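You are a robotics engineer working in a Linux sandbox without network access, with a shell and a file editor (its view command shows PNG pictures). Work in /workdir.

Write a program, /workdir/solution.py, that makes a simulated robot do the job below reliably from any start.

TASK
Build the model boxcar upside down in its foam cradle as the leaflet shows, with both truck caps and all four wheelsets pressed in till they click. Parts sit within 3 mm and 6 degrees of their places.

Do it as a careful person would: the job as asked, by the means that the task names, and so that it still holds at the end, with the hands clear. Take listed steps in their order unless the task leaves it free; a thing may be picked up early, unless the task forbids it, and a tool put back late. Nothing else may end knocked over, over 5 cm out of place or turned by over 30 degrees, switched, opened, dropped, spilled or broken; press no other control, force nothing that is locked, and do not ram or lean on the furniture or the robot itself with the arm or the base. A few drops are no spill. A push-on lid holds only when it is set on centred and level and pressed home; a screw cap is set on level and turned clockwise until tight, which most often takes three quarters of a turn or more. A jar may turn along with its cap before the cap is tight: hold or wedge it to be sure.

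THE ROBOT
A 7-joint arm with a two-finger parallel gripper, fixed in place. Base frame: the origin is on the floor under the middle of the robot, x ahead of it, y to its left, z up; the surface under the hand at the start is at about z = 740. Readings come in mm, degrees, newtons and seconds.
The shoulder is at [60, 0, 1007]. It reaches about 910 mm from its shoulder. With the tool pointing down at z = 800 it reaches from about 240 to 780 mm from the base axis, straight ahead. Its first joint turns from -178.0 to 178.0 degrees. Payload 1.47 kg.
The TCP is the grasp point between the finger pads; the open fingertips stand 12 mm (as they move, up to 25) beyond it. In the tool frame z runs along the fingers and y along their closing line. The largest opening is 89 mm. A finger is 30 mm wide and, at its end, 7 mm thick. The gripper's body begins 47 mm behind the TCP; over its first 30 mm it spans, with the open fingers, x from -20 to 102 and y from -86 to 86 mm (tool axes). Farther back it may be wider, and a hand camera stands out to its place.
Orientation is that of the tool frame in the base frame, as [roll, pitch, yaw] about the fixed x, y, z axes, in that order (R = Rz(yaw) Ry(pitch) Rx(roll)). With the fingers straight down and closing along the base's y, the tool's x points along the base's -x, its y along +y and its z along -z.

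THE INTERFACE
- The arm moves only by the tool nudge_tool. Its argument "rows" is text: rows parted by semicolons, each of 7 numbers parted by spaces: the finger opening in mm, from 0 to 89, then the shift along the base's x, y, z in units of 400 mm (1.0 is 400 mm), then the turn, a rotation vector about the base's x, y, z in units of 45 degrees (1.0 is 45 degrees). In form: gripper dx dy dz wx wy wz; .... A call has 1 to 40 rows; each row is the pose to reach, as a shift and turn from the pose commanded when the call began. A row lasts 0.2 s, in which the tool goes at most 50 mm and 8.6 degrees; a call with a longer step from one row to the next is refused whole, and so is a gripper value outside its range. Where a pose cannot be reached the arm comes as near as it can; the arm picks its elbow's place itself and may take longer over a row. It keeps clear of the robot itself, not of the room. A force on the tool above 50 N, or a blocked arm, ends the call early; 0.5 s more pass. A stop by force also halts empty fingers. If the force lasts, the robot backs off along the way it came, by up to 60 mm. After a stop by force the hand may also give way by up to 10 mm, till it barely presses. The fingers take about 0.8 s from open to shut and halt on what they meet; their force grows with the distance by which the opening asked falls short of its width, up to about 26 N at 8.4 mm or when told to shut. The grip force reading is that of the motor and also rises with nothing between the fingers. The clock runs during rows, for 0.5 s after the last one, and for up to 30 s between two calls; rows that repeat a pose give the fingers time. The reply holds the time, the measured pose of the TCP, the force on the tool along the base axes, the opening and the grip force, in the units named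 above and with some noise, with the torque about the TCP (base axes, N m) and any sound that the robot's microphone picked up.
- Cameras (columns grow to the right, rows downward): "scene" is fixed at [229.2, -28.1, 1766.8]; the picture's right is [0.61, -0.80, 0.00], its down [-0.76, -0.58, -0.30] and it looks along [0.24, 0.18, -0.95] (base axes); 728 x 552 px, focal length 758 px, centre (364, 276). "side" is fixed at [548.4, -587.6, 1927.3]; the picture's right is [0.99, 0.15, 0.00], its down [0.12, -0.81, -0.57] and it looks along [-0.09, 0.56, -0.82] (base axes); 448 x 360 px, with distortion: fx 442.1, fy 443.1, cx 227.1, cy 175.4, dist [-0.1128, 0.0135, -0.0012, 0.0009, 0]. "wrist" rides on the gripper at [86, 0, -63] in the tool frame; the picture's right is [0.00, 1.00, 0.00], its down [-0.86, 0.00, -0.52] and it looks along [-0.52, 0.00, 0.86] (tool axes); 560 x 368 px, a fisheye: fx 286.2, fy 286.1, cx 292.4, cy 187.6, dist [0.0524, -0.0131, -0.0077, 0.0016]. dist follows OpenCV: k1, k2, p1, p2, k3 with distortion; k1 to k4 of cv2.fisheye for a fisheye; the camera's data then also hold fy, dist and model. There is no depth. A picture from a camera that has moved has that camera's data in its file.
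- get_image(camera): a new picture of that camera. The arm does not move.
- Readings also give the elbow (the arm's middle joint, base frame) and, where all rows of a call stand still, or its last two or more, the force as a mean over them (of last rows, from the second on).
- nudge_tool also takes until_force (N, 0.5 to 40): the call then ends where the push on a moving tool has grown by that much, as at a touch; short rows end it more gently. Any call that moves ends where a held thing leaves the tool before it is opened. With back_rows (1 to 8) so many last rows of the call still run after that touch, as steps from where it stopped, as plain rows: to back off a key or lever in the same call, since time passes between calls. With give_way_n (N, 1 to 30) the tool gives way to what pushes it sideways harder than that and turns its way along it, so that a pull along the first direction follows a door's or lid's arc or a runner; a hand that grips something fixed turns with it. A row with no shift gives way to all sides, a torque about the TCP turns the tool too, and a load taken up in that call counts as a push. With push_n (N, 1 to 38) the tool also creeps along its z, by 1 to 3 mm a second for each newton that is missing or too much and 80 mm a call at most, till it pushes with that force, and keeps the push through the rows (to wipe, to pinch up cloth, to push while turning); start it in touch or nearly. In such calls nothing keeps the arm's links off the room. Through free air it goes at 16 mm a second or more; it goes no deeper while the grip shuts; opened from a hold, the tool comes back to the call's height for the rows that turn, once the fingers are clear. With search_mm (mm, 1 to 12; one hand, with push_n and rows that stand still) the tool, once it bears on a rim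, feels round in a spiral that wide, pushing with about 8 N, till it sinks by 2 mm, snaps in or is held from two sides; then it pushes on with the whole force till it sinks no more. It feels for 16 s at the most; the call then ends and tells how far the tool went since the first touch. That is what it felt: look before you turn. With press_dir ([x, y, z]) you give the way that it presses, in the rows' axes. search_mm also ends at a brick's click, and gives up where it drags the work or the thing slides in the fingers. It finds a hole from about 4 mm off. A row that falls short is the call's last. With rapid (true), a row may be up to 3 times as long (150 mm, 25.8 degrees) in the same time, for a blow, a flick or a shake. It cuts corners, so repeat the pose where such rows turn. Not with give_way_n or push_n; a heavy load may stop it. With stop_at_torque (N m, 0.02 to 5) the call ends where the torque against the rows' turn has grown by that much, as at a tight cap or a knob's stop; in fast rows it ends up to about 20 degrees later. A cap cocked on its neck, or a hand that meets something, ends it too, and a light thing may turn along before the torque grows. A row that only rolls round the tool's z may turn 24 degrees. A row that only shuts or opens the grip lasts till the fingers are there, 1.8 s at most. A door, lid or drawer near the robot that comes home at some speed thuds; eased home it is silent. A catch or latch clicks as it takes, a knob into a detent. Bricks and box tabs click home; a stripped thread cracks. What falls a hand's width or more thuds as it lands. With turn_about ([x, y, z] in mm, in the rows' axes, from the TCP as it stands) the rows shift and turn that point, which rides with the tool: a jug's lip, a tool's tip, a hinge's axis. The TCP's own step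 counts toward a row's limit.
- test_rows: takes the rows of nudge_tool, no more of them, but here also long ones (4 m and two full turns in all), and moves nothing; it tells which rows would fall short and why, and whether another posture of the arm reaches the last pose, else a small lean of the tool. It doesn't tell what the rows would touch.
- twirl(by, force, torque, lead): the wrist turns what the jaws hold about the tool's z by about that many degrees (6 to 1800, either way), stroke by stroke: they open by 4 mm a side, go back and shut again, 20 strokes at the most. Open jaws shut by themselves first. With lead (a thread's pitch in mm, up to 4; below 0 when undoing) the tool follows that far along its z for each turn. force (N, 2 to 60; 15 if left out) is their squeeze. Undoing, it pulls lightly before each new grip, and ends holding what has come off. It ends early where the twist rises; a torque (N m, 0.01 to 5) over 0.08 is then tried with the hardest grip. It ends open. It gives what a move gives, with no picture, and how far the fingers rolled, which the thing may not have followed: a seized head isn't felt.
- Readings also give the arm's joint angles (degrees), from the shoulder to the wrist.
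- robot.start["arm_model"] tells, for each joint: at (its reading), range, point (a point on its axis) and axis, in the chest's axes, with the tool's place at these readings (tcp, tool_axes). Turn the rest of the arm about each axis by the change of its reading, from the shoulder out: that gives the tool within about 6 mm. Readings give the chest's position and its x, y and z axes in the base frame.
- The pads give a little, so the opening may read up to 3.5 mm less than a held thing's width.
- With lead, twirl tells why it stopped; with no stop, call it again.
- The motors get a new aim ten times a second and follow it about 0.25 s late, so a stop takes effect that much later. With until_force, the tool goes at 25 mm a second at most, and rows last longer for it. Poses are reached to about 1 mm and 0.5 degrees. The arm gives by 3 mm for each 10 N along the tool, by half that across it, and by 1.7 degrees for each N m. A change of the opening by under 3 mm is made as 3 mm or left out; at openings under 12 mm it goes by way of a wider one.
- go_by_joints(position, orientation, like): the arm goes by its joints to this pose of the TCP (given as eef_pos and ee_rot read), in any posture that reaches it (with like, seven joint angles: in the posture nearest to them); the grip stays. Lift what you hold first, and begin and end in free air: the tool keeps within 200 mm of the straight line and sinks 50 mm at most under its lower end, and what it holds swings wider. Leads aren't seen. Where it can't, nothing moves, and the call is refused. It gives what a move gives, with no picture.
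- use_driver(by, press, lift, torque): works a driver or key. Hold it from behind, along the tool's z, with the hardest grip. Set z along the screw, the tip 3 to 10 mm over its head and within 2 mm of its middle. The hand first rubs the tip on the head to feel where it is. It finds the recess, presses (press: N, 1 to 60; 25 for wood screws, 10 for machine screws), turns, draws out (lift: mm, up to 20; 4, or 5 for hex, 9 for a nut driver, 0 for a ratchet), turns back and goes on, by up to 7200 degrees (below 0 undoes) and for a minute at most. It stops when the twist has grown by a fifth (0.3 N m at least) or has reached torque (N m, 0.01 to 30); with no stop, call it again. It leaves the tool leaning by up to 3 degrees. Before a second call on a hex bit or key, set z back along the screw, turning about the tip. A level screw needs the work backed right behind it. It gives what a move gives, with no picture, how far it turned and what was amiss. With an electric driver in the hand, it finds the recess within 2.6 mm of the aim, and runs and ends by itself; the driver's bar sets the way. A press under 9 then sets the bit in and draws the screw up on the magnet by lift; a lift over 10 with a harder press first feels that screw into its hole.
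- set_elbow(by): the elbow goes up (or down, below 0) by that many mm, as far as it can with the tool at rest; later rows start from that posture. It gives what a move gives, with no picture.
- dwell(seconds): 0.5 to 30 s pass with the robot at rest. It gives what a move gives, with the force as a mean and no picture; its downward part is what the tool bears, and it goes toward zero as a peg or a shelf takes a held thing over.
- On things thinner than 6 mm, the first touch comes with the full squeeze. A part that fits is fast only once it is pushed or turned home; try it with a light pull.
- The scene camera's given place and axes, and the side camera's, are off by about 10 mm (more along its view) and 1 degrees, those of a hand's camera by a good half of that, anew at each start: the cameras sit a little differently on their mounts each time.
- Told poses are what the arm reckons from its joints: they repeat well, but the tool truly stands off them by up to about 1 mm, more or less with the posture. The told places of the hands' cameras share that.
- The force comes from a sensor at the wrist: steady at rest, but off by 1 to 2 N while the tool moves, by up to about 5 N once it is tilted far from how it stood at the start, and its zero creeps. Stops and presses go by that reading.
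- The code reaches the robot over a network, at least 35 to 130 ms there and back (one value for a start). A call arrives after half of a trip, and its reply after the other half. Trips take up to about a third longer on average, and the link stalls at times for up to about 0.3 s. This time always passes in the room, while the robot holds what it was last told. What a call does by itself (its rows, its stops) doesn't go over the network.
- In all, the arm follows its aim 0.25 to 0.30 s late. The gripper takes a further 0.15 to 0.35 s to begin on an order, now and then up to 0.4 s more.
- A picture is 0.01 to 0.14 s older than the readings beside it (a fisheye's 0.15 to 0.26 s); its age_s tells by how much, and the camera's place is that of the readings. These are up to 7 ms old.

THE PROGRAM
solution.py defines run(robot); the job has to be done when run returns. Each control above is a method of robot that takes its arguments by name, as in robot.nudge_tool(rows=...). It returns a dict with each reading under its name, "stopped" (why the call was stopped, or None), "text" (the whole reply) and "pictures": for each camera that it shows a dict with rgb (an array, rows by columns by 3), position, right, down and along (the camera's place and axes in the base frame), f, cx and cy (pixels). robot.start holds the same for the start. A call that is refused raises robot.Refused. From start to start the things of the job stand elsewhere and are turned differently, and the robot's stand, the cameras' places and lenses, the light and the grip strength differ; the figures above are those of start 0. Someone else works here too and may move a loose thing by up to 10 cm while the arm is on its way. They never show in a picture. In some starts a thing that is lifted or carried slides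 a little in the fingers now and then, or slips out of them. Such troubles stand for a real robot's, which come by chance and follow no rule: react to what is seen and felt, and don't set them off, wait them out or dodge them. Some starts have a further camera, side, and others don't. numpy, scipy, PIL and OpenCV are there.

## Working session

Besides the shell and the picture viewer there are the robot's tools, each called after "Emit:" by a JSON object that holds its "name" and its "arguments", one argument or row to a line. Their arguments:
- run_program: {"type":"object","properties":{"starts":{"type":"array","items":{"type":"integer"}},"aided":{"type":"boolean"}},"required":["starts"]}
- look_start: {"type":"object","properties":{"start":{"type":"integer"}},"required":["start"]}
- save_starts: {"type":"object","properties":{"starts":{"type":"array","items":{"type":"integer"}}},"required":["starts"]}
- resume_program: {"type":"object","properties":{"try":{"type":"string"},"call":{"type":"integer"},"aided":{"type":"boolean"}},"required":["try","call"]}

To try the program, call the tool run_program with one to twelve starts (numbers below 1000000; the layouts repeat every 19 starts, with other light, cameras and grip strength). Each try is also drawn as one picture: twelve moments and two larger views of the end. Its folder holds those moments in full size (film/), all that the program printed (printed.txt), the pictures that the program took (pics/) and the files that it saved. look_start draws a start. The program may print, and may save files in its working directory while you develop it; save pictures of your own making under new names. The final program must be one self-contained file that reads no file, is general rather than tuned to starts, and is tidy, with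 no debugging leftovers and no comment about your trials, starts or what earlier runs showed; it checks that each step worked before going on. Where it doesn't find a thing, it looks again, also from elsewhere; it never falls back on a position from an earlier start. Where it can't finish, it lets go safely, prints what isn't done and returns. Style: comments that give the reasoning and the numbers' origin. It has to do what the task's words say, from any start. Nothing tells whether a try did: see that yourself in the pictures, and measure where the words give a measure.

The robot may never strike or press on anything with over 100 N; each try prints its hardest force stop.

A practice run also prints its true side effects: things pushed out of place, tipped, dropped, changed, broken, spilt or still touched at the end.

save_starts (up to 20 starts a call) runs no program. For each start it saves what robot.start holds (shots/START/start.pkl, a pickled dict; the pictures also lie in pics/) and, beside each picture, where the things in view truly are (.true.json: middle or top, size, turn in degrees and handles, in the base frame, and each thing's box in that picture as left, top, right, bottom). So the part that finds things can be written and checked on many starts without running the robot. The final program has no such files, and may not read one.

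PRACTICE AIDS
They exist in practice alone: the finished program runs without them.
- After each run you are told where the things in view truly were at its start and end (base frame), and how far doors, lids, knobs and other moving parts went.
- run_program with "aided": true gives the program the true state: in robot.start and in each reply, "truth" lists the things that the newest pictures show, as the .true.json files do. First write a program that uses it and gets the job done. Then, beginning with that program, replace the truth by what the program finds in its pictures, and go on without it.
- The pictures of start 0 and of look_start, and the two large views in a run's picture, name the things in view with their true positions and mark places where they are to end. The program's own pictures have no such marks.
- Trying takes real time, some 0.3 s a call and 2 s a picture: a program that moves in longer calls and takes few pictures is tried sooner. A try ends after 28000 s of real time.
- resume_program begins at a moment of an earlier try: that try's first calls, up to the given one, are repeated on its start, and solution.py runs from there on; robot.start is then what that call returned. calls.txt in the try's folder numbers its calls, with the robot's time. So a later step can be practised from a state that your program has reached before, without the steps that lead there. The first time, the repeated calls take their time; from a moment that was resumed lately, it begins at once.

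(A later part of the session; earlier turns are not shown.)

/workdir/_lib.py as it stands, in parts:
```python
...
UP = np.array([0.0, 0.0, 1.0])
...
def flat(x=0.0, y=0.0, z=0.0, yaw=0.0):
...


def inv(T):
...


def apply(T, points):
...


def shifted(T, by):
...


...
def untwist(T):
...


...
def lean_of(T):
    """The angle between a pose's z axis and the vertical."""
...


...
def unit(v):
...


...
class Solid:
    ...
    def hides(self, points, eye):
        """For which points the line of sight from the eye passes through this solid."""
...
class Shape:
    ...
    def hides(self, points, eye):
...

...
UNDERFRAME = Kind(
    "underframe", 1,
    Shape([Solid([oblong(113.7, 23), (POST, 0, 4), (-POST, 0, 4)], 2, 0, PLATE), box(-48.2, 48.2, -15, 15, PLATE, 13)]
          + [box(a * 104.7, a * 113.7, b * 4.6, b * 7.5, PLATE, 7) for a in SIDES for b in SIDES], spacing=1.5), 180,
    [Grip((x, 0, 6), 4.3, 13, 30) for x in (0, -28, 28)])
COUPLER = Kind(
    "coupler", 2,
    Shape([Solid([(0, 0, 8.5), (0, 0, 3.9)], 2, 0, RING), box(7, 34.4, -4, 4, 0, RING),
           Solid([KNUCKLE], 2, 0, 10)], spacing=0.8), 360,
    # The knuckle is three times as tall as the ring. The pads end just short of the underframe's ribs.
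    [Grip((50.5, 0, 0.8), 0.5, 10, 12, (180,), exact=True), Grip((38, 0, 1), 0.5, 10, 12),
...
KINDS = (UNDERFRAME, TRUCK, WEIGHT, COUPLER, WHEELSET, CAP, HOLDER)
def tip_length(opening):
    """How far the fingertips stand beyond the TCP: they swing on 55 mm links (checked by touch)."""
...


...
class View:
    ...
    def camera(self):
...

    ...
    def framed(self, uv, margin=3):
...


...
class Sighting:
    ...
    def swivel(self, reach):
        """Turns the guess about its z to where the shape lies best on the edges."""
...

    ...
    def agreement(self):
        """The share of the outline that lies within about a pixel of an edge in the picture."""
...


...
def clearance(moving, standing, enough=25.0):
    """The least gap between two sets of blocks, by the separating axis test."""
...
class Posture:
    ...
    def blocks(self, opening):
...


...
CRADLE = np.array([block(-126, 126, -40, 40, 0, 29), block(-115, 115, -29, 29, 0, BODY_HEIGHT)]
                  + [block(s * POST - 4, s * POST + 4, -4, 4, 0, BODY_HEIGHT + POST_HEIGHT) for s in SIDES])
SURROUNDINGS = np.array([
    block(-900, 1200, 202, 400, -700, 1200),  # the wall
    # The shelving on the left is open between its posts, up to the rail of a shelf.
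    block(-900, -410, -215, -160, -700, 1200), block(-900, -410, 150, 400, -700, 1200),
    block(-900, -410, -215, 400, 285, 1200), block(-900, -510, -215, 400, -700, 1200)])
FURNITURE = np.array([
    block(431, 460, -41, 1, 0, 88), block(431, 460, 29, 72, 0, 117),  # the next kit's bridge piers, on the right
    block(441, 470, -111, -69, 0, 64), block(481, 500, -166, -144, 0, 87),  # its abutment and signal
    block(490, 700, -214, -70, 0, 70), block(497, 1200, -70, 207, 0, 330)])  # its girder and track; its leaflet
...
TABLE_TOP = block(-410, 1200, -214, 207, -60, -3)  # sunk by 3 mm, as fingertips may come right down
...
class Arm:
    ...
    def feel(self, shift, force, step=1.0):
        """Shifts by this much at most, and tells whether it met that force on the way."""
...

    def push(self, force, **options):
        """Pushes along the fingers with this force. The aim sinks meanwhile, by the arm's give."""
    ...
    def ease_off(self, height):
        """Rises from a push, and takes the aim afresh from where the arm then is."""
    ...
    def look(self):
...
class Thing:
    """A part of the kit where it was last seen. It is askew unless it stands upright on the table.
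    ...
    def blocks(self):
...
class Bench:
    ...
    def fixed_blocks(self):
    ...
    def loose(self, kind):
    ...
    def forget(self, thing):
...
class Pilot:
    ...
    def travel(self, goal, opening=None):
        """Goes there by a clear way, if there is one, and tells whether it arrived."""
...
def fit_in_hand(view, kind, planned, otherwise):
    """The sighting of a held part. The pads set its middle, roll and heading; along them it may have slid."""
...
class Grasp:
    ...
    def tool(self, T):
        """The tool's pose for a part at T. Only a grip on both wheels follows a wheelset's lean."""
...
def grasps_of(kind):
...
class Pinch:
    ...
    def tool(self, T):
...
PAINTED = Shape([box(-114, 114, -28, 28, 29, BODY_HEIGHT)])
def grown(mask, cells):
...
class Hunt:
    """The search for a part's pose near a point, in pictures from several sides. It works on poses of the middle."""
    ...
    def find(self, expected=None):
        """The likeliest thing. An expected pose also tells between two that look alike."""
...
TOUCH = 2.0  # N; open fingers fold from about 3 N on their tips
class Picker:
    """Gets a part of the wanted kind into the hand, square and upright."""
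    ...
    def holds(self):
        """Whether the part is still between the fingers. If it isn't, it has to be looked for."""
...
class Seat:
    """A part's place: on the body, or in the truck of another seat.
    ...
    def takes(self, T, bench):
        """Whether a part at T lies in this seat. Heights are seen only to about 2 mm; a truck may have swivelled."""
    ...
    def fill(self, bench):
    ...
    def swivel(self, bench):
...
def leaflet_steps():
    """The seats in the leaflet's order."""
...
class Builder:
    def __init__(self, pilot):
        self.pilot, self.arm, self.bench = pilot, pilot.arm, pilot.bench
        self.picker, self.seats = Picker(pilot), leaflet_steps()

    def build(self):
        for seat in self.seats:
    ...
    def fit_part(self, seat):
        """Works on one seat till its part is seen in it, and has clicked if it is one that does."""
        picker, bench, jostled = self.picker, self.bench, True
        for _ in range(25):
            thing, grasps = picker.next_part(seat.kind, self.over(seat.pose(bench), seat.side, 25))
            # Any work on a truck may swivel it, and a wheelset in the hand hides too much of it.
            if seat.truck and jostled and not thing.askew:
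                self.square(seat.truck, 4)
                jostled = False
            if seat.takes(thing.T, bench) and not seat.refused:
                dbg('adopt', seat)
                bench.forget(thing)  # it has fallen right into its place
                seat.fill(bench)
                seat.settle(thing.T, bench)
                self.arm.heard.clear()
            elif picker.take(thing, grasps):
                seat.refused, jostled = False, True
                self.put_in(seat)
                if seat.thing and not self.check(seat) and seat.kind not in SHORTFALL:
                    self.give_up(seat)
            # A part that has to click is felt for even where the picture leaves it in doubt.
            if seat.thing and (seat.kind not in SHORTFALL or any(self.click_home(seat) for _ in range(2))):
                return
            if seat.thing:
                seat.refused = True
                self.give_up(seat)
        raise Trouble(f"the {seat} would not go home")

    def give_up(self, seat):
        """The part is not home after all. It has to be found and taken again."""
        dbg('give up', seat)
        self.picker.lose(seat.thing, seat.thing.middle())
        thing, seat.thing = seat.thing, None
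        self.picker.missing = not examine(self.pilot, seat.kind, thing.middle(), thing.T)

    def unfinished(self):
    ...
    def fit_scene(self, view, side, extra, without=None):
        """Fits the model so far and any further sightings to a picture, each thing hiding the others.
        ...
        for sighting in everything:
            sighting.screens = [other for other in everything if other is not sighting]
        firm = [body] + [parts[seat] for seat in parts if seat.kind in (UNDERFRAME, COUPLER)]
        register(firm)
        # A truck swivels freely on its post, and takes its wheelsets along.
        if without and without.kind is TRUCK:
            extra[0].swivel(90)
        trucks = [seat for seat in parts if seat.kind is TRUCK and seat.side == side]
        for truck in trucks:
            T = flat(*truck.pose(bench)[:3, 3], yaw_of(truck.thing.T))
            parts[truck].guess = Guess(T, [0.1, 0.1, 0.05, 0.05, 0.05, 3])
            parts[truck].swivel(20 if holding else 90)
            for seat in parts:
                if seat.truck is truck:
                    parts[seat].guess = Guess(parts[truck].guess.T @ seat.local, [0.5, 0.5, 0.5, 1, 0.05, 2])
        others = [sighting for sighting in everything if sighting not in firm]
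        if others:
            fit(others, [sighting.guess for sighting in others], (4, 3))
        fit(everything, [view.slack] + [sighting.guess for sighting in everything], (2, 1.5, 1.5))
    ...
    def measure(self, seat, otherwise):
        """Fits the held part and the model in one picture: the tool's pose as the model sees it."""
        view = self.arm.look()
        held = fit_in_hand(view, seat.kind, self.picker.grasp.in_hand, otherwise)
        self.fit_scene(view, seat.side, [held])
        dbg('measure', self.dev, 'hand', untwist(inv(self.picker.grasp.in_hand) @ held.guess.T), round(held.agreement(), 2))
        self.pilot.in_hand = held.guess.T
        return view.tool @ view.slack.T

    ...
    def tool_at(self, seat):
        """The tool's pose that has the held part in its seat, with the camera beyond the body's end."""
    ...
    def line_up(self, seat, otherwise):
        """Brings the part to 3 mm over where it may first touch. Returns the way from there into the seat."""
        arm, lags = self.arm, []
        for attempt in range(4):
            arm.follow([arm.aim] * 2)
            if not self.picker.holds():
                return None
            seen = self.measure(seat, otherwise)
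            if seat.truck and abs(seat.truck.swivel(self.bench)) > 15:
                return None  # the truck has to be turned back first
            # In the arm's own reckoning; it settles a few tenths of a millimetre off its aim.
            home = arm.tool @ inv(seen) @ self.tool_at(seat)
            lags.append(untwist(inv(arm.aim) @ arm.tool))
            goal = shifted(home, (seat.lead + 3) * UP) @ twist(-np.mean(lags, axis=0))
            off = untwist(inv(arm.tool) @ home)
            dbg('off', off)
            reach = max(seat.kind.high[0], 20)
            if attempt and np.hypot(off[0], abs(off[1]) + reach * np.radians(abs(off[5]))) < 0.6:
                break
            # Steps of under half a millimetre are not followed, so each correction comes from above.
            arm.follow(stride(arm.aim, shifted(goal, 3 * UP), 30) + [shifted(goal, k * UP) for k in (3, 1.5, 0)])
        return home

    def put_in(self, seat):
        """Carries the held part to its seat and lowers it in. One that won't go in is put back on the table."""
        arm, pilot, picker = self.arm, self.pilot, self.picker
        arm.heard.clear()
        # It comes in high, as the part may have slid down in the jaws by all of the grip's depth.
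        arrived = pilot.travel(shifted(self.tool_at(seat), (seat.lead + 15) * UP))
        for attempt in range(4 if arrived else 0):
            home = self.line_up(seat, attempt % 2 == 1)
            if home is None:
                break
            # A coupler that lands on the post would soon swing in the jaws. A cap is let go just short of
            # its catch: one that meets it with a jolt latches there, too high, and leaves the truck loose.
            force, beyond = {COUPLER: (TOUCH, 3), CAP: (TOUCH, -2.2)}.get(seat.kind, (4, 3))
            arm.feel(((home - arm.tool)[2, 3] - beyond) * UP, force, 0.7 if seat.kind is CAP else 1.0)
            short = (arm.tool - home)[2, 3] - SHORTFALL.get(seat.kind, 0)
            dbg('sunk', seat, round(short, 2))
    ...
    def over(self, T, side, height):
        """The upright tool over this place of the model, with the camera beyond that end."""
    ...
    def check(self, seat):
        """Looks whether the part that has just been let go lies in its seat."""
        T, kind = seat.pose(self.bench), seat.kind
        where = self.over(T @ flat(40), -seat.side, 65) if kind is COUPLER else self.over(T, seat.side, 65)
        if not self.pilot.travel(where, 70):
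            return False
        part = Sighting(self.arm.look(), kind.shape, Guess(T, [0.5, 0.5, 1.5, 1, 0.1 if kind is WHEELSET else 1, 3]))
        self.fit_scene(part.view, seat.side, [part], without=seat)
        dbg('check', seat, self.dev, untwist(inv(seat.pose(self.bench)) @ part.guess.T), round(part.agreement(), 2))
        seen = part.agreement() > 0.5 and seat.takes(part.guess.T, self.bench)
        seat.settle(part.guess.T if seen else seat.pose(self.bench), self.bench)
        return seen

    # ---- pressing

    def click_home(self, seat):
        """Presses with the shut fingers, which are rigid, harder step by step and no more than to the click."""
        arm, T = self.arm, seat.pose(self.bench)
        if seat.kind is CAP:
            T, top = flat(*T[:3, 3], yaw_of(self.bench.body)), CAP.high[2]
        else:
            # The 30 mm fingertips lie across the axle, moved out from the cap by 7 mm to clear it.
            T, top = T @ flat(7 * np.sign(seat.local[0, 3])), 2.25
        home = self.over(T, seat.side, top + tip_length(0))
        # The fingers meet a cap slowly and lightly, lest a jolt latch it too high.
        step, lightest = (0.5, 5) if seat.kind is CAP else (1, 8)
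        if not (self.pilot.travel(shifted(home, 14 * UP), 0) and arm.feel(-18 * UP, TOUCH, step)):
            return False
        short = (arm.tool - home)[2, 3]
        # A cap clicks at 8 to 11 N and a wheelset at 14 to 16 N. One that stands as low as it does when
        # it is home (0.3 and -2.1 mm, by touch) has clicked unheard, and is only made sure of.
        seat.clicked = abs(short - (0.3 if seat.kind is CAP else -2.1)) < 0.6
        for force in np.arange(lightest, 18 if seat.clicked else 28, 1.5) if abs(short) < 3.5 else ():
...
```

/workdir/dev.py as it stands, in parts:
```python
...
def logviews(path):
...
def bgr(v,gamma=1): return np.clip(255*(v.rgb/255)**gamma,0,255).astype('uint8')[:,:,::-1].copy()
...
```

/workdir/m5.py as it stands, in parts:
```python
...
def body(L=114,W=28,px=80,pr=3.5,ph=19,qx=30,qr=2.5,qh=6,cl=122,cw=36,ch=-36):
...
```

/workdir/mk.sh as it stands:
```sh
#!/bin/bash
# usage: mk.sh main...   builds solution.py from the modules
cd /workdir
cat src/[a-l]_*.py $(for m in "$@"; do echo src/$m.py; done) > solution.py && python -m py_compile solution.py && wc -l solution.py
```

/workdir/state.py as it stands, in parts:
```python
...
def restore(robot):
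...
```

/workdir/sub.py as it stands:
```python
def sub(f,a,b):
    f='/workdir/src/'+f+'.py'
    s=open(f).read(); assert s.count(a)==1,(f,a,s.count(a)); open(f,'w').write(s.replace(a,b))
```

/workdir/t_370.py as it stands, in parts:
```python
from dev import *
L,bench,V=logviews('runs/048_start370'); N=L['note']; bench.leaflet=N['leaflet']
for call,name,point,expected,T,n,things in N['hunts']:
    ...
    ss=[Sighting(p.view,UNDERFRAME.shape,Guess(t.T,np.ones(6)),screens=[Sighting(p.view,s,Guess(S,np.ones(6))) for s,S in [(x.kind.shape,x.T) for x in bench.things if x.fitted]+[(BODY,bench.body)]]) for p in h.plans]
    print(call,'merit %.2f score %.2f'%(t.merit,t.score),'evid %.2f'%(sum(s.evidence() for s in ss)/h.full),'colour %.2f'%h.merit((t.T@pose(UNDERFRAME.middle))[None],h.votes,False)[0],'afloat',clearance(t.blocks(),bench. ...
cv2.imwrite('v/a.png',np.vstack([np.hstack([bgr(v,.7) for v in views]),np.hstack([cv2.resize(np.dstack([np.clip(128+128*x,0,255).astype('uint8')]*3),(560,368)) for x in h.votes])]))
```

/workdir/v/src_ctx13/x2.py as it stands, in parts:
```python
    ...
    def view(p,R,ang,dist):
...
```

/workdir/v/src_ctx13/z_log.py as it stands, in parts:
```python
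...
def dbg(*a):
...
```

View /workdir/v/a.png

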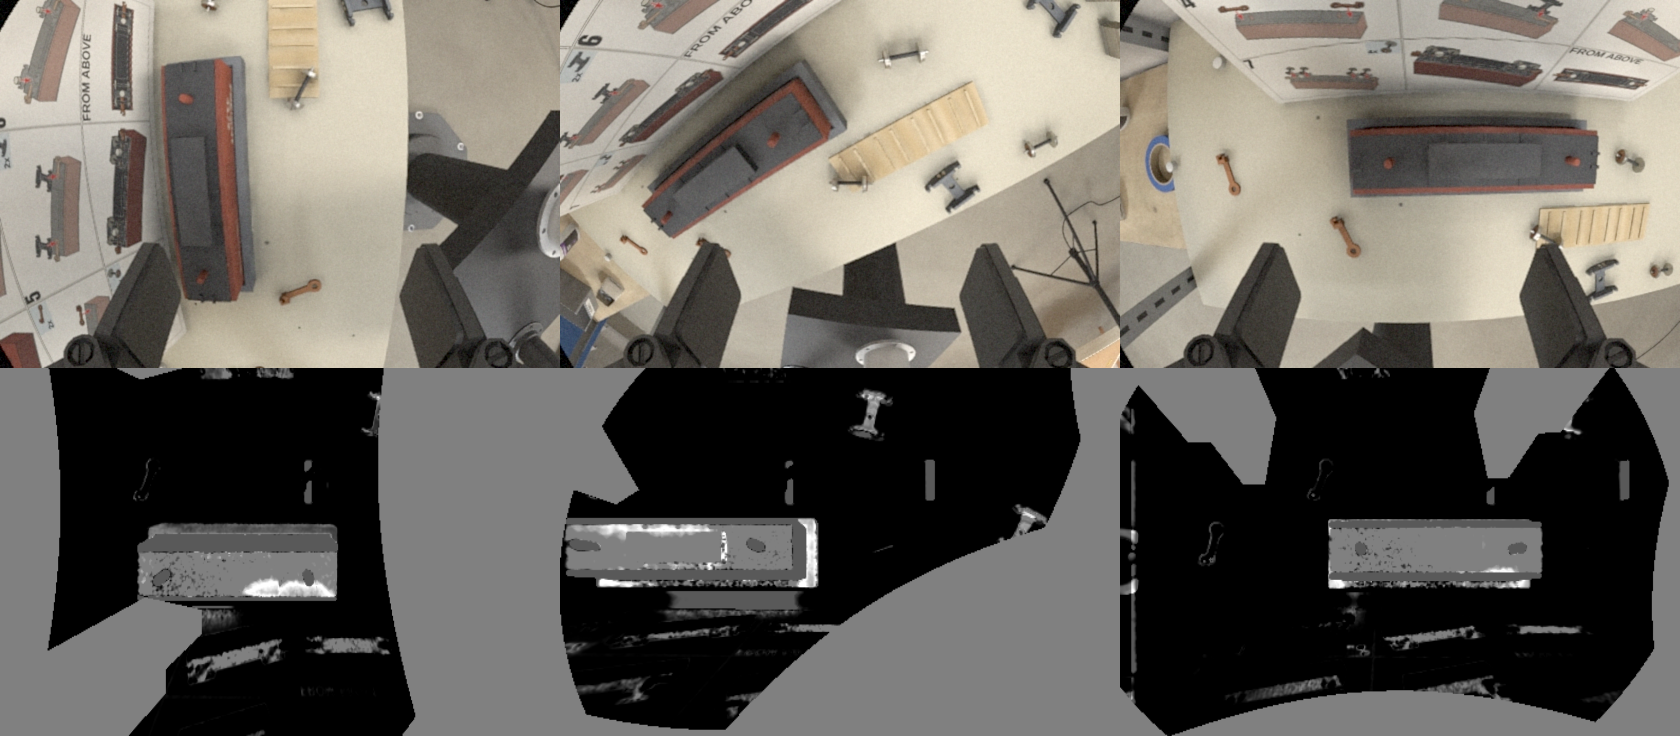

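```bash
cd /workdir && sed -n 20,124p src/e_room.py; grep -n "tints" src/h_find.py | head
```

```text
def blocks_of(shape):
    return np.array([bounds(solid) for solid in shape.solids])


def parting(a, b, axes):
    """The widest gap between blocks a and b along any of these axes; below 0 where they overlap."""
    def along(rows):
        return abs(axes @ np.swapaxes(rows, -1, -2)).sum(-1)

    gaps = along(a[..., :1, :] - b[..., :1, :]) - along(a[..., 1:, :]) - along(b[..., 1:, :])
    return np.where(norm(axes) > 0.5, gaps, -np.inf).max(-1)


def clearance(moving, standing, enough=25.0):
    """The least gap between two sets of blocks, by the separating axis test."""
    near = parting(moving[:, None], standing[None], unit(standing[None, :, 1:])) < enough
    if not near.any():
        return enough
    a, b = (blocks[k] for blocks, k in zip((moving, standing), np.nonzero(near)))
    A, B = unit(a[:, 1:]), unit(b[:, 1:])
    across = np.cross(A[:, :, None], B[:, None]).reshape(-1, 9, 3)
    across = unit(across) * (norm(across) > 1e-3)[..., None]
    return min(enough, parting(a, b, np.concatenate([A, B, across], axis=1)).min())


@functools.lru_cache(256)
def finger_blocks(opening):
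    tip, y = tip_length(opening), opening / 2
    return np.array([block(-15, 15, s * y, s * (y + thick), tip - top, tip - foot)
                     for s in SIDES for foot, top, thick in FINGER])


SHOULDER = np.array([60.0, 0.0, 1007.0])


class Posture:
    """How the arm stands, with its elbow up, for a pose of the tool. The sizes are the arm model's."""

    UPPER_ARM, FOREARM = 297.7, 351.2  # from axis to axis
    # The palm and the housing, the camera and the box opposite it, the last joint and its plug, and
    # the wrist's bend; measured from afar, with 4 mm to spare.
    HAND = np.array([block(-24, 24, -58, 58, -77, -45), block(-44, 44, -61, 61, -150, -77),
                     block(0, 105, -24, 24, -100, -45), block(-64, 0, -22, 22, -120, -72),
                     block(-52, 52, -52, 52, -300, -150), block(-16, 16, -64, 0, -180, -145)])
    WRIST = block(-50, 70, -55, 55, -50, 55)
    LINK = block(-48, 48, -108, 55, -330, 48)  # the forearm bows out to the right

    def __init__(self, tool):
        self.tool, along = tool, tool[:3, 2]
        # The wrist bends about an axis 247 mm up the tool and 76 mm off it, towards the forearm.
        centre = foot = tool[:3, 3] - 247 * along
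        for _ in range(4):
            ray = centre - SHOULDER
            span, outward = norm(ray), unit(ray * [1, 1, 0])
            cosine = (self.FOREARM**2 + span**2 - self.UPPER_ARM**2) / (2 * self.FOREARM * span)
            # The forearm's axis runs 12.75 degrees steeper than the line from the elbow to the wrist.
            slope = np.arccos(min(cosine, 1)) + np.radians(12.75) - np.arcsin(ray[2] / span)
            forearm = outward * np.cos(slope) - UP * np.sin(slope)
            offset = unit(forearm - along * (forearm @ along))
            centre = foot - 76 * offset
        self.centre, self.outward, self.forearm, self.offset = centre, outward, forearm, offset
        self.left = cross(offset, along)
        self.wind = np.degrees(np.arctan2(-offset @ tool[:3, 1], offset @ tool[:3, 0]))  # the last joint
        # The arm spans 649 mm when straight. A wrist that is nearly straight or rolled over may flip,
        # which would swing the forearm about.
        self.sound = (150 < span < 636 and forearm @ along < np.cos(np.radians(15))
                      and self.left @ cross(UP, outward) > 0)

    def blocks(self, opening):
        wrist = pose(self.centre, np.c_[self.offset, self.left, -self.tool[:3, 2]])
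        link = pose(self.centre, np.c_[cross(self.left, self.forearm), self.left, self.forearm])
        return np.vstack([placed(self.tool, np.vstack([finger_blocks(opening), self.HAND])),
                          placed(wrist, self.WRIST), placed(link, self.LINK)])


# The cradle is fixed to the bench, so the furniture is known once the body has been found. The
# bench's frame lies on the table under the body's middle, with x along the body to the right and
# y towards the wall. Each block has 2 to 5 mm to spare.
TABLE_LOW, TABLE_HIGH = np.array([-395.0, -214.0]), np.array([490.0, 207.0])
CRADLE = np.array([block(-126, 126, -40, 40, 0, 29), block(-115, 115, -29, 29, 0, BODY_HEIGHT)]
                  + [block(s * POST - 4, s * POST + 4, -4, 4, 0, BODY_HEIGHT + POST_HEIGHT) for s in SIDES])
SURROUNDINGS = np.array([
    block(-900, 1200, 202, 400, -700, 1200),  # the wall
    # The shelving on the left is open between its posts, up to the rail of a shelf.
    block(-900, -410, -215, -160, -700, 1200), block(-900, -410, 150, 400, -700, 1200),
    block(-900, -410, -215, 400, 285, 1200), block(-900, -510, -215, 400, -700, 1200)])
FURNITURE = np.array([
    block(431, 460, -41, 1, 0, 88), block(431, 460, 29, 72, 0, 117),  # the next kit's bridge piers, on the right
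    block(441, 470, -111, -69, 0, 64), block(481, 500, -166, -144, 0, 87),  # its abutment and signal
    block(490, 700, -214, -70, 0, 70), block(497, 1200, -70, 207, 0, 330)])  # its girder and track; its leaflet
SHELF_POST = (-425.0, -185.0)  # the shelving's front post
TABLE_TOP = block(-410, 1200, -214, 207, -60, -3)  # sunk by 3 mm, as fingertips may come right down

# The leaflet leans back by 18 degrees. Its frame lies on the middle of its foot, with z up the sheet.
LEAFLET_LEAN = pose(turn=spin("x", -18))
LEAFLET_WIDTH, LEAFLET_HEIGHT = 420.0, 305.0


def leaflet_blocks(foot, spare=4.0):
    """The sheet, and its prop behind it as four steps."""
    x = LEAFLET_WIDTH / 2 + spare
    prop = [block(-x, x, 23 * k + 25, 140, 0, 72 * k + 72) for k in range(4)]
    return np.vstack([placed(foot @ LEAFLET_LEAN, block(-x, x, -3, 30, 0, LEAFLET_HEIGHT + 4)), placed(foot, prop)])


139:        tints = np.dstack([g, r - g, b - (r + g) / 2])
142:        usual = np.median(tints[table], axis=0) if table.any() else np.zeros(3)
143:        bare = (table & (abs(tints - usual) < (0.8, 0.05, 0.06)).all(-1)).astype(np.float32)[..., None]
144:        sums = cv2.GaussianBlur(np.dstack([tints * bare, bare]), (0, 0), 8)
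145:        self.tints = tints - (sums[..., :3] + 0.01 * usual) / (sums[..., 3:] + 0.01)
146:        light, red, blue = np.moveaxis(self.tints, -1, 0)
148:        # The ramps lie between the tints of the parts and those of shadows on the table.
```

```bash
cd /workdir && grep -n "class Bench" -A52 src/g_pilot.py; grep -n "CRADLE" src/[a-l]_*.py
```

```text
28:class Bench:
29-    """What is known of the workplace."""
30-
31-    def __init__(self, body):
32-        self.set_body(body)
33-        self.leaflet = None
34-        self.things = []
35-        self.balks = []  # the tool's poses for the grasps and pulls that came to nothing
36-
37-    def set_body(self, body):
38-        # The wall is on the far side from the robot.
39-        if apply(inv(body), SHOULDER)[1] > 0:
40-            body = body @ flat(yaw=180)
41-        self.body, self.frame = body, body @ flat(z=-BODY_HEIGHT)
42-        self.level = self.frame[2, 3]
43-        xs, ys = (np.arange(low + 5, high, 15.0) for low, high in zip(TABLE_LOW, TABLE_HIGH))
44-        self.cells = apply(self.frame, grid_of(xs, ys))
45-        self.unseen = np.ones(self.cells.shape[:2])
46-
47-    def leaflet_blocks(self):
48-        if self.leaflet is None:  # till it is measured, all the room behind the cradle is its own
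49-            return leaflet_blocks(self.frame @ flat(y=45), spare=120)
50-        return leaflet_blocks(self.leaflet)
51-
52-    def fixed_blocks(self):
53-        room = np.vstack([[TABLE_TOP], CRADLE, SURROUNDINGS, FURNITURE])
54-        return np.vstack([placed(self.frame, room), self.leaflet_blocks()])
55-
56-    def blocks(self, without=()):
57-        return np.vstack([self.fixed_blocks()] + [t.blocks() for t in self.things if t not in without])
58-
59-    def loose(self, kind):
60-        return [thing for thing in self.things if thing.kind is kind and not thing.fitted]
61-
62-    def forget(self, thing):
63-        self.things = [other for other in self.things if other is not thing]
64-
65-    def balked(self, tool):
66-        """How often the tool has been near this pose (within 25 mm or degrees) to no avail."""
67-        return sum(norm(untwist(inv(balk) @ tool)) < 25 for balk in self.balks)
68-
69-    def over_table(self, points, margin=0.0):
70-        xy = apply(inv(self.frame), points)[..., :2]
71-        return (xy > TABLE_LOW + margin).all(-1) & (xy < TABLE_HIGH - margin).all(-1)
72-
73-
74-def least(values, floor):
75-    """The least of the values, or None as soon as one is under the floor."""
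76-    result = np.inf
77-    for value in values:
78-        if value < floor:
79-            return None
80-        result = min(result, value)
src/e_room.py:99:CRADLE = np.array([block(-126, 126, -40, 40, 0, 29), block(-115, 115, -29, 29, 0, BODY_HEIGHT)]
src/g_pilot.py:53:        room = np.vstack([[TABLE_TOP], CRADLE, SURROUNDINGS, FURNITURE])
src/h_find.py:98:    corners, merits, cradle = [], [], placed(bench.frame, CRADLE * SWELL)
src/h_find.py:132:        fixed = np.vstack([placed(bench.frame, np.vstack([CRADLE * SWELL, FURNITURE])), bench.leaflet_blocks()])
```

```bash
cd /workdir && python - <<'E'
from sub import sub
sub('g_pilot','''    def fixed_blocks(self):
        room = np.vstack([[TABLE_TOP], CRADLE, SURROUNDINGS, FURNITURE])''','''    def fixed_blocks(self, posts=True):
        room = np.vstack([[TABLE_TOP], CRADLE if posts else CRADLE[:2], SURROUNDINGS, FURNITURE])''')
sub('i_stray','''        # A part has to rest on something, and can't be within anything. The blocks are right to some 5 mm.
        afloat, within = clearance(thing.blocks(), bench.blocks()), -clearance(thing.blocks(), bench.fixed_blocks())
''','''        # A part has to rest on something, and only a post can be within it. The blocks are right to some 5 mm.
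        afloat = clearance(thing.blocks(), bench.blocks())
        within = -clearance(thing.blocks(), bench.fixed_blocks(posts=False))
''')
sub('i_stray','''        usual, near = np.median(plan.tints[front == k], axis=0), grown(front == k, 2)
''','''        tints, near = plan.tints[front == k], grown(front == k, 2)
        if k and layers[k - 1][0] is PAINTED:  # a fallen underframe may cover most of the red
            tints = tints[tints[:, 1] >= np.percentile(tints[:, 1], 95) - 0.4]
        usual = np.median(tints, axis=0)
''')
E
cat > t_370b.py <<'E'
from dev import *
L,bench,V=logviews('runs/048_start370'); N=L['note']; bench.leaflet=N['leaflet']
for call,name,point,expected,T,n,things in N['hunts']:
    views=[v for v in V if v.call<=call][-n:]
    K={k.name:k for k in KINDS}
    bench.things=[Thing(K[a],b,c,fitted=d) for a,b,c,d in things]
    h=Hunt(UNDERFRAME,point,views,bench)
    for p in h.plans:
        eye=p.view.camera()[:3,3]; m=p.framed.copy(); m[m]=PAINTED.hides(apply(inv(bench.frame),eye+900*unit(p.points-eye)[m]),apply(inv(bench.frame),eye))
        print('   red',np.percentile(p.tints[m][:,1],[5,25,50,75,85,95]))
    t=h.find(None)
    print(call,h.dev,'score %.2f'%t.score,t.askew,untwist(inv(bench.body)@t.T),Seat(UNDERFRAME,flat(),0,1).takes(t.T,bench))
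cv2.imwrite('v/a.png',np.vstack([np.hstack([bgr(v,.7) for v in views]),np.hstack([cv2.resize(np.dstack([np.clip(128+128*x,0,255).astype('uint8')]*3),(560,368)) for x in h.votes])]))
E
time python t_370b.py
```

```text
   red [-0.06 -0.04 -0.    0.43  0.63  0.69]
   red [-0.06 -0.04 -0.02  0.07  0.37  0.52]
   red [-0.06 -0.04 -0.03  0.14  0.39  0.51]
112 [np.float64(0.32), np.float64(-0.51)] score 0.79 True [ 0.61  0.23 -0.76  0.61  0.19 -0.01] True
   red [-0.06 -0.04 -0.    0.53  0.65  0.69]
   red [-0.07 -0.05 -0.03  0.04  0.37  0.51]
   red [-0.06 -0.04 -0.03  0.27  0.44  0.54]
122 [np.float64(0.27), np.float64(-0.47)] score 0.78 True [   0.44    0.2     0.29   -1.17    3.3  -179.94] True
   red [-0.07 -0.04 -0.01  0.5   0.62  0.67]
   red [-0.07 -0.04 -0.02  0.25  0.43  0.57]
   red [-0.07 -0.05 -0.03  0.04  0.37  0.49]
175 [np.float64(0.31), np.float64(-0.45)] score 0.84 True [  -0.5     0.13   -1.36    0.39    2.07 -179.95] True
   red [-0.06 -0.04 -0.02  0.32  0.53  0.62]
   red [-0.06 -0.04 -0.03  0.21  0.39  0.52]
   red [-0.06 -0.05 -0.03  0.04  0.35  0.5 ]
184 [np.float64(0.36), np.float64(-0.54)] score 0.79 True [-0.73  0.34 -0.42  0.28 -0.48 -0.04] True
real	0m48.024s
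user	0m49.463s
sys	0m0.679s
```

```bash
cd /workdir && python - <<'E'
from sub import sub
sub('k_build','''        self.picker, self.seats = Picker(pilot), leaflet_steps()
''','''        self.picker, self.seats = Picker(pilot), leaflet_steps()
        self.cocked = False  # whether the body was last seen out of its place in the cradle
''')
sub('k_build','''                self.put_in(seat)
                if seat.thing and not''','''                self.put_in(seat)
                self.bed_down()
                if seat.thing and not''')
sub('k_build','''        thing, seat.thing = seat.thing, None
        self.picker.missing''','''        thing, seat.thing = seat.thing, None
        self.bed_down()
        self.picker.missing''')
sub('k_build','''        for truck in trucks:
            if parts[truck].agreement() > (0.62 if holding else 0.5):
''','''        # In its place the body agrees by 0.6 and more, unless an underframe in the hand hides it.
        self.cocked = body.agreement() < 0.45 and not (holding and extra[0].shape is UNDERFRAME.shape)
        for truck in trucks:
            if parts[truck].agreement() > (0.62 if holding else 0.5):
''')
sub('k_build','''        """Fits the held part and the model in one picture: the tool's pose as the model sees it."""
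        view = self.arm.look()
        held = fit_in_hand(view, seat.kind, self.picker.grasp.in_hand, otherwise)
        self.fit_scene(view, seat.side, [held])
        dbg('measure', self.dev, 'hand', untwist(inv(self.picker.grasp.in_hand) @ held.guess.T), round(held.agreement(), 2))
        self.pilot.in_hand''','''        """Fits the held part and the model in one picture. Returns the tool's pose as the model sees it.

        There is none if the coupler has swung in the jaws, or the truck or the body has to be set right first.
        """
        view, planned = self.arm.look(), self.picker.grasp.in_hand
        held = fit_in_hand(view, seat.kind, planned, otherwise)
        self.fit_scene(view, seat.side, [held])
        dbg('measure', self.dev, 'hand', untwist(inv(self.picker.grasp.in_hand) @ held.guess.T), round(held.agreement(), 2))
        swung = seat.kind is COUPLER and (lean_of(inv(planned) @ held.guess.T) > 10 or held.agreement() < 0.55)
        if swung or self.cocked or seat.truck and abs(seat.truck.swivel(self.bench)) > 15:
            dbg('no fitting', swung, self.cocked)
            return None
        self.pilot.in_hand''')
sub('k_build','''            if not self.picker.holds():
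                return None
            seen = self.measure(seat, otherwise)
            if seat.truck and abs(seat.truck.swivel(self.bench)) > 15:
                return None  # the truck has to be turned back first
''','''            seen = self.measure(seat, otherwise) if self.picker.holds() else None
            if seen is None:
                return None
''')
sub('k_build','''        # It comes in high, as the part may have slid down in the jaws by all of the grip's depth.
        arrived = pilot.travel(shifted(self.tool_at(seat), (seat.lead + 15) * UP))
''','''        # It comes in high, as the part may have slid down in the jaws by all of the grip's depth.
        # A coupler's ring may also have swung down, and would then push against the side of the post.
        arrived = pilot.travel(shifted(self.tool_at(seat), (seat.lead + (40 if seat.kind is COUPLER else 15)) * UP))
''')
sub('k_build','''        seen = part.agreement() > 0.5 and seat.takes(part.guess.T, self.bench)
''','''        seen = part.agreement() > 0.5 and seat.takes(part.guess.T, self.bench) and not self.cocked
''')
sub('k_build','''    # ---- pressing

''','''    # ---- pressing

    def bed_down(self):
        """A push from the side can leave the body cocked in its cradle. A press on its middle rights it."""
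        if self.cocked and self.pilot.travel(self.over(self.bench.body, 1, 25 + tip_length(0)), 0):
            if self.arm.feel(-28 * UP, TOUCH):
                self.arm.push(8)
            dbg('bed down', apply(inv(self.bench.body), self.arm.tool[:3, 3]))
            self.arm.ease_off(32)
            self.cocked = False

''')
E
cat src/y12.py src/y13.py src/y_state.py state.py src/z_log.py src/y0.py | cut -c1-300; sed -n 158,160p runs/048_start374/calls.txt | cut -c1-200; sed -n 200,203p runs/048_start374/calls.txt | cut -c1-100
```

```text
def run(robot):
    pilot = restore(robot); arm, bench = pilot.arm, pilot.bench
    b = Builder(pilot)
    for seat, t in zip(b.seats, [t for t in bench.things if t.fitted]): seat.thing = t
    if MODE == 'lost':
        for t in bench.loose(COUPLER): bench.forget(t)
        b.picker.upset.add(COUPLER); b.picker.last_seen = np.array([368., 397, 745])
    b.fit_part(b.seats[3])
MODE='x'

def restore(robot):
    if 'wrist' not in robot.start['pictures']: robot.start['pictures']['wrist'] = robot.get_image(camera='wrist')['pictures']['wrist']
    arm = Arm(robot); arm.told_mount = np.array([[0.0017731, -0.855546, -0.5177237, 86.8112199], [0.9999983, 0.0018257, 0.0004077, -0.2], [0.0005964, -0.5177236, 0.8555478, -63.6485829], [0.0, 0.0, 0.0, 1.0]]); arm.mount = Guess(np.array([[-0.0046583, -0.8553864, -0.5179695, 84.2671696], [0.9999082,
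    bench = Bench(np.array([[0.7062218, 0.7079906, 1e-07, 459.2002776], [-0.7079906, 0.7062218, -1e-07, 233.1010657], [-2e-07, 0.0, 1.0, 803.8413602], [0.0, 0.0, 0.0, 1.0]])); bench.leaflet = np.array([[0.7195769, 0.6944128, 1e-07, 479.0947574], [-0.6944128, 0.7195769, -1e-07, 309.4437838], [-2e-07,
    K = {k.name: k for k in KINDS}
    for n, T, score, fitted in [('steel weight', np.array([[0.7080668, 0.7061455, 1e-07, 459.2517123], [-0.7061455, 0.7080668, -1e-07, 233.0571239], [-2e-07, 0.0, 1.0, 803.8413602], [0.0, 0.0, 0.0, 1.0]]), 1.00, True), ('underframe', np.array([[0.7072179, 0.7069956, 1e-07, 459.5673004], [-0.7069956,
        bench.things.append(Thing(K[n], T, score)); bench.things[-1].fitted = fitted
    NOTE['body'] = bench.body; NOTE['mount'] = arm.mount.T; NOTE['told'] = arm.told_mount; NOTE['leaflet'] = bench.leaflet
    return Pilot(arm, bench)
"""usage: state.py RUN CALL -> src/y_state.py with restore(robot) (dev only)"""
import sys,pickle,numpy as np
run,call=sys.argv[1],int(sys.argv[2])
L=pickle.load(open(run+'/log.pkl','rb')); N=L['note']
r=lambda T:'None' if T is None else 'np.array(%s)'%np.round(T,7).tolist()
S=[s for s in N.get('states',[]) if s[0]<=call]
things=S[-1][1] if S else []
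open('src/y_state.py','w').write(f'''
def restore(robot):
    if 'wrist' not in robot.start['pictures']: robot.start['pictures']['wrist'] = robot.get_image(camera='wrist')['pictures']['wrist']
    arm = Arm(robot); arm.told_mount = {r(N['told'])}; arm.mount = Guess({r(N['mount'])}, [.01] * 6)
    bench = Bench({r(N['body'])}); bench.leaflet = {r(N['leaflet'])}
    K = {{k.name: k for k in KINDS}}
    for n, T, score, fitted in [{', '.join('(%r, %s, %.2f, %r)'%(n,r(T),s,f) for n,T,s,f in things)}]:
        bench.things.append(Thing(K[n], T, score)); bench.things[-1].fitted = fitted
    NOTE['body'] = bench.body; NOTE['mount'] = arm.mount.T; NOTE['told'] = arm.told_mount; NOTE['leaflet'] = bench.leaflet
    return Pilot(arm, bench)
''')


# ---- development only
import pickle, time, traceback
NOTE = {}; _LOG = []
np.set_printoptions(precision=2, suppress=True, linewidth=200, legacy='1.25')
class Logged:
    def __init__(self, robot):
        self.robot, self.start, self.Refused, self.log = robot, robot.start, robot.Refused, []
    def __getattr__(self, name):
        def call(**kw):
            r = getattr(self.robot, name)(**kw)
            self.log.append((name, kw, r))
            return r
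        return call
_out = open('dev.txt', 'w')
def dbg(*a):
    print(len(_LOG[0].log), *a, file=_out); _out.flush()
_run = run
def run(robot):
    r = Logged(robot); _LOG.append(r); t = time.process_time()
    try:
        _run(r)
    finally:
        print('cpu', round(time.process_time() - t), 'calls', len(r.log), 'pics', sum(n == 'get_image' for n, _, _ in r.log))
        pickle.dump(dict(start=r.start, log=r.log, note=NOTE), open('log.pkl', 'wb'))
def snap(pilot):
    NOTE.setdefault('states', []).append((len(pilot.arm.robot.log), [(t.kind.name, t.T, t.score, t.fitted) for t in pilot.bench.things]))
def HOOK(builder): pass
158 305.6 s nudge_tool
159 307.2 s nudge_tool
160 308.2 s nudge_tool
200 350.3 s nudge_tool
201 351.9 s nudge_tool
202 353.7 s nudge_tool
203 353.7 s test_rows
```

```bash
cd /workdir && python state.py runs/048_start374 156 && cat > src/y14.py <<'E'
def run(robot):
    pilot = restore(robot); arm, bench = pilot.arm, pilot.bench
    b = Builder(pilot); seat = b.seats[3]
    for s, t in zip(b.seats, [t for t in bench.things if t.fitted]): s.thing = t
    thing = bench.loose(COUPLER)[0]
    b.picker.grasp = [g for g in grasps_of(COUPLER) if g.fits][0]
    if arm.width < 15:
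        arm.opening = 0; pilot.held, pilot.in_hand = thing, b.picker.grasp.in_hand
        b.put_in(seat); b.bed_down()
    else:
        bench.forget(thing); seat.fill(bench)
    if seat.thing and not b.check(seat): b.give_up(seat)
    if not seat.thing: b.fit_part(seat)
    b.fit_part(b.seats[4]); b.fit_part(b.seats[5])
    print('done')
E
./mk.sh y_state y14 z_log
```

```text
2626 solution.py
```

Emit:
{"name": "resume_program", "arguments": {
  "try": "048_start374",
  "call": 202
}}

```text
start 374: the program ran to its end; ended at 600 s after 138 calls; force stops 0; side effects: none; picture: runs/049_start374/film.png
truly, at the start (base frame, mm): steel weight middle [161.0, 480.0, 744.0], turned 58.0 degrees; underframe middle [301.0, 279.0, 746.0], turned -35.0 degrees; knuckle coupler middle [341.0, 345.0, 745.0], turned 122.0 degrees; truck frame middle [745.0, 205.0, 748.0], turned 105.0 degrees; knuckle coupler middle [82.0, 492.0, 745.0], turned -76.0 degrees; truck frame middle [628.0, 233.0, 748.0], turned 134.0 degrees; truck cap middle [192.0, 389.0, 745.0], turned -39.0 degrees; wheelset middle [455.0, 71.0, 750.0], turned 48.0 degrees; wheelset middle [539.0, 211.0, 750.0], turned -19.0 degrees; truck cap middle [208.0, 703.0, 745.0], turned -19.0 degrees; wheelset middle [596.0, 19.0, 750.0], turned -48.0 degrees; wheelset middle [647.0, 64.0, 750.0], turned -61.0 degrees; wheelset holder middle [488.0, 120.0, 743.0], turned -45.0 degrees; boxcar body middle [389.0, 375.0, 785.0], turned -45.0 degrees; boxcar leaflet middle [489.0, 475.0, 885.0], turned -45.0 degrees; medium stone pier middle [689.0, 46.0, 782.0], turned -45.0 degrees
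truly, at the end (base frame, mm): steel weight middle [388.0, 375.0, 808.0], turned 135.0 degrees; underframe middle [388.0, 375.0, 810.0], turned -45.0 degrees; knuckle coupler middle [458.0, 305.0, 813.0], turned -45.0 degrees; truck frame middle [445.0, 319.0, 819.0], turned -45.0 degrees; knuckle coupler middle [319.0, 445.0, 813.0], turned 134.0 degrees; truck frame middle [332.0, 431.0, 819.0], turned -45.0 degrees; truck cap middle [192.0, 389.0, 745.0], turned -39.0 degrees; wheelset middle [455.0, 71.0, 750.0], turned 48.0 degrees; wheelset middle [539.0, 211.0, 750.0], turned -19.0 degrees; truck cap middle [208.0, 703.0, 745.0], turned -19.0 degrees; wheelset middle [596.0, 19.0, 750.0], turned -48.0 degrees; wheelset middle [647.0, 64.0, 750.0], turned -61.0 degrees; boxcar body middle [388.0, 375.0, 785.0], turned -45.0 degrees; boxcar leaflet middle [489.0, 475.0, 885.0], turned -45.0 degrees; wheelset holder middle [488.0, 120.0, 743.0], turned -45.0 degrees; medium stone pier middle [689.0, 46.0, 782.0], turned -45.0 degrees
done
cpu 39 calls 138 pics 23
```

```bash
cd /workdir && cut -c1-200 runs/049_start374/dev.txt
```

```text
5 check coupler at the right end slack [-0.39  1.28  0.06 -0.08] body 0.19 truck [] [-0.91 -0.64  1.36  0.92 -1.43  3.04] 0.64
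5 give up coupler at the right end
10 bed down [ 0.27  0.57 41.26]
21 examine coupler [99.  0. 73.] -> [ 91. -19.  74.] askew 0 [0.58, -0.63] 0.85
24 approach coupler pinch w12 tilt 0 incline 0 cost 2 rel 0
27 down False -0.45
28 shut 11.9 11.600000000000136
32 set down [114.23 -86.72  30.17] lean 0 -> 0 True 0.9 11.9
44 examine coupler [ 90. -89.   5.] -> [ 91. -89.   6.] flat 0 [0.73, 0.72] 0.92
48 approach coupler w12 turn 180 tilt 0 slide 0 skew 0 moved [ 0.56  0.36 -0.65 -0.    0.    0.15] agree 0.96 True
51 down False 0.57
52 shut 11.9 12
57 measure slack [-0.57  0.36 -0.13 -0.02] body 0.97 truck [] hand [-0.14 -0.22  0.79 -0.01 -0.02  0.11] 0.94
57 off [-0.   -1.21 55.78  0.33  0.1  -0.03]
60 measure slack [-0.53  0.11  0.01 -0.02] body 0.95 truck [] hand [-0.26 -0.23  1.17 -0.02  0.42  0.08] 0.93
60 off [ 0.24  0.1  18.82 -0.05 -0.53  0.44]
61 sunk coupler at the right end 0.92
68 check coupler at the right end slack [-0.31  0.46 -0.03 -0.01] body 0.96 truck [] [-0.01 -0.44  0.58 -0.09  0.42  0.49] 0.91
72 approach truck frame w48 turn 0 tilt 0 slide 0 skew 0 moved [-0.8   0.15  0.01  0.   -0.   -0.07] agree 0.88 True
75 down False -0.37
76 shut 47.9 48
83 measure slack [ 0.3   0.11  0.07 -0.11] body 0.90 truck [] hand [-1.37  0.32  0.98  0.44  0.37 -0.31] 0.8
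83 off [ 0.56 -1.32 27.95 -0.17  0.41 -0.14]
86 measure slack [ 0.16  0.29  0.09 -0.13] body 0.91 truck [] hand [-1.26  0.31  0.98  0.44  0.3  -0.28] 0.88
86 off [-0.25  0.14 15.25  0.07 -0.1  -0.1 ]
87 sunk truck frame at the left end 0.35
93 check truck frame at the left end slack [ 0.13  0.3   0.02 -0.09] body 0.93 truck [] [ 0.09 -0.14  0.53  0.24 -0.16 -0.3 ] 0.82
97 approach truck frame w4 turn 0 tilt 0 slide 0 skew 0 moved [-0.58 -0.45  0.26 -0.   -0.   -0.05] agree 0.88 True
100 down False -0.01
101 shut 4.0 4
105 set down [349.03  41.93  31.75] lean 0 -> 0 True 0.5 4.0
111 approach truck frame w48 turn 0 tilt 0 slide 0 skew 0 moved [ 0.12 -0.79  0.3   0.   -0.    0.44] agree 0.91 True
114 down False -0.25
115 shut 47.9 48
121 measure slack [ 1.4  -0.79  0.05 -0.08] body 0.92 truck [] hand [ 0.46  0.19  0.38  0.19 -0.39  0.3 ] 0.85
121 off [-2.92  0.21 27.34  0.22 -0.56  0.62]
124 measure slack [ 1.57 -0.66 -0.03 -0.08] body 0.95 truck [] hand [ 0.34  0.21  0.35  0.22 -0.16  0.18] 0.85
124 off [ 0.36  0.37 15.18 -0.18  0.35 -0.18]
125 sunk truck frame at the right end 10.68
128 measure slack [ 1.66 -0.56  0.04 -0.08] body 0.96 truck [] hand [ 0.59  0.17  0.58  0.05 -0.3   0.29] 0.85
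128 off [-0.04  0.33 18.91 -0.01  0.2  -0.08]
131 measure slack [ 1.71 -0.64  0.08 -0.07] body 0.95 truck [] hand [ 0.59  0.16  0.65 -0.02 -0.13  0.3 ] 0.84
131 off [ 0.05  0.17 14.91  0.25 -0.08 -0.09]
132 sunk truck frame at the right end 0.61
138 check truck frame at the right end slack [ 1.39 -0.46 -0.09 -0.08] body 0.91 truck [] [ 0.2   0.18  0.28  0.06 -0.85 -0.07] 0.87
```

Emit:
{"name": "resume_program", "arguments": {
  "try": "048_start374",
  "call": 160
}}

```text
start 374: the program ran to its end; ended at 524 s after 122 calls; force stops 0; side effects: none; picture: runs/050_start374/film.png
truly, at the start (base frame, mm): steel weight middle [161.0, 480.0, 744.0], turned 58.0 degrees; underframe middle [301.0, 279.0, 746.0], turned -35.0 degrees; knuckle coupler middle [341.0, 345.0, 745.0], turned 122.0 degrees; truck frame middle [745.0, 205.0, 748.0], turned 105.0 degrees; knuckle coupler middle [82.0, 492.0, 745.0], turned -76.0 degrees; truck frame middle [628.0, 233.0, 748.0], turned 134.0 degrees; truck cap middle [192.0, 389.0, 745.0], turned -39.0 degrees; wheelset middle [455.0, 71.0, 750.0], turned 48.0 degrees; wheelset middle [539.0, 211.0, 750.0], turned -19.0 degrees; truck cap middle [208.0, 703.0, 745.0], turned -19.0 degrees; wheelset middle [596.0, 19.0, 750.0], turned -48.0 degrees; wheelset middle [647.0, 64.0, 750.0], turned -61.0 degrees; wheelset holder middle [488.0, 120.0, 743.0], turned -45.0 degrees; boxcar body middle [389.0, 375.0, 785.0], turned -45.0 degrees; boxcar leaflet middle [489.0, 475.0, 885.0], turned -45.0 degrees; medium stone pier middle [689.0, 46.0, 782.0], turned -45.0 degrees
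truly, at the end (base frame, mm): steel weight middle [388.0, 375.0, 808.0], turned 135.0 degrees; underframe middle [388.0, 374.0, 810.0], turned -45.0 degrees; knuckle coupler middle [458.0, 305.0, 813.0], turned -45.0 degrees; truck frame middle [445.0, 318.0, 819.0], turned -46.0 degrees; knuckle coupler middle [318.0, 444.0, 813.0], turned 135.0 degrees; truck frame middle [332.0, 431.0, 819.0], turned -45.0 degrees; truck cap middle [192.0, 389.0, 745.0], turned -39.0 degrees; wheelset middle [455.0, 71.0, 750.0], turned 48.0 degrees; wheelset middle [539.0, 211.0, 750.0], turned -19.0 degrees; truck cap middle [208.0, 703.0, 745.0], turned -19.0 degrees; wheelset middle [596.0, 19.0, 750.0], turned -48.0 degrees; wheelset middle [647.0, 64.0, 750.0], turned -61.0 degrees; boxcar body middle [388.0, 374.0, 785.0], turned -45.0 degrees; boxcar leaflet middle [489.0, 475.0, 885.0], turned -45.0 degrees; wheelset holder middle [488.0, 120.0, 743.0], turned -45.0 degrees; medium stone pier middle [689.0, 46.0, 782.0], turned -45.0 degrees
done
cpu 32 calls 122 pics 21
```

```bash
cd /workdir && head -24 runs/050_start374/dev.txt | cut -c1-170; ./mk.sh y0 z_log
```

```text
5 measure slack [ 0.2  -0.54 -0.01  0.02] body 0.09 truck [] hand [  5.38  -0.77 -18.24  -0.11 -22.66   0.78] 0.94
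5 no fitting True True
8 set down [121.75 -89.    25.92] lean 0 -> 0 True 4.3 11.9
15 bed down [-0.86  1.56 37.16]
26 examine coupler [ 90. -89.   5.] -> [ 88. -88.   6.] flat 0 [0.71, 0.7] 0.91
30 approach coupler w12 turn 180 tilt 0 slide 0 skew 0 moved [ 0.59  0.47 -0.93  0.    0.   -0.02] agree 0.92 True
33 down False 0.14
34 shut 11.9 12
39 measure slack [-0.03  0.25  0.02  0.02] body 0.96 truck [] hand [-0.47 -0.87  0.44 -0.02 -0.31  0.89] 0.93
39 off [-0.25 -0.9  56.02 -0.08  0.44  1.06]
42 measure slack [-0.44  0.28  0.23  0.07] body 0.75 truck [] hand [-0.66 -0.85  0.98 -0.03  0.13  0.88] 0.92
42 off [ 0.47 -0.39 18.47  0.13 -0.42 -0.22]
45 measure slack [-0.37  0.44  0.21  0.05] body 0.80 truck [] hand [-0.68 -0.83  1.03 -0.03  0.28  0.84] 0.92
45 off [ 0.02 -0.13 17.67 -0.09 -0.12 -0.25]
46 sunk coupler at the right end 15.07
49 measure slack [-0.04  0.66  0.21  0.07] body 0.72 truck [] hand [-0.64 -0.82  0.92 -0.03  0.25  0.83] 0.91
49 off [ 0.1  -0.11 20.6  -0.11 -0.1  -0.28]
52 measure slack [0.01 0.62 0.15 0.07] body 0.75 truck [] hand [-0.66 -0.81  0.98 -0.04  0.28  0.82] 0.91
52 off [-0.02 -0.34 18.81 -0.12 -0.11  0.22]
53 sunk coupler at the right end 0.81
59 check coupler at the right end slack [ 0.13  0.57 -0.1   0.  ] body 0.95 truck [] [ 0.12 -0.43  0.42 -0.18  0.21  0.37] 0.92
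63 approach truck frame w48 turn 0 tilt 0 slide 0 skew 0 moved [-0.75  0.03  0.01  0.   -0.   -0.09] agree 0.92 True
66 down False -0.27
67 shut 47.9 48
2602 solution.py
```

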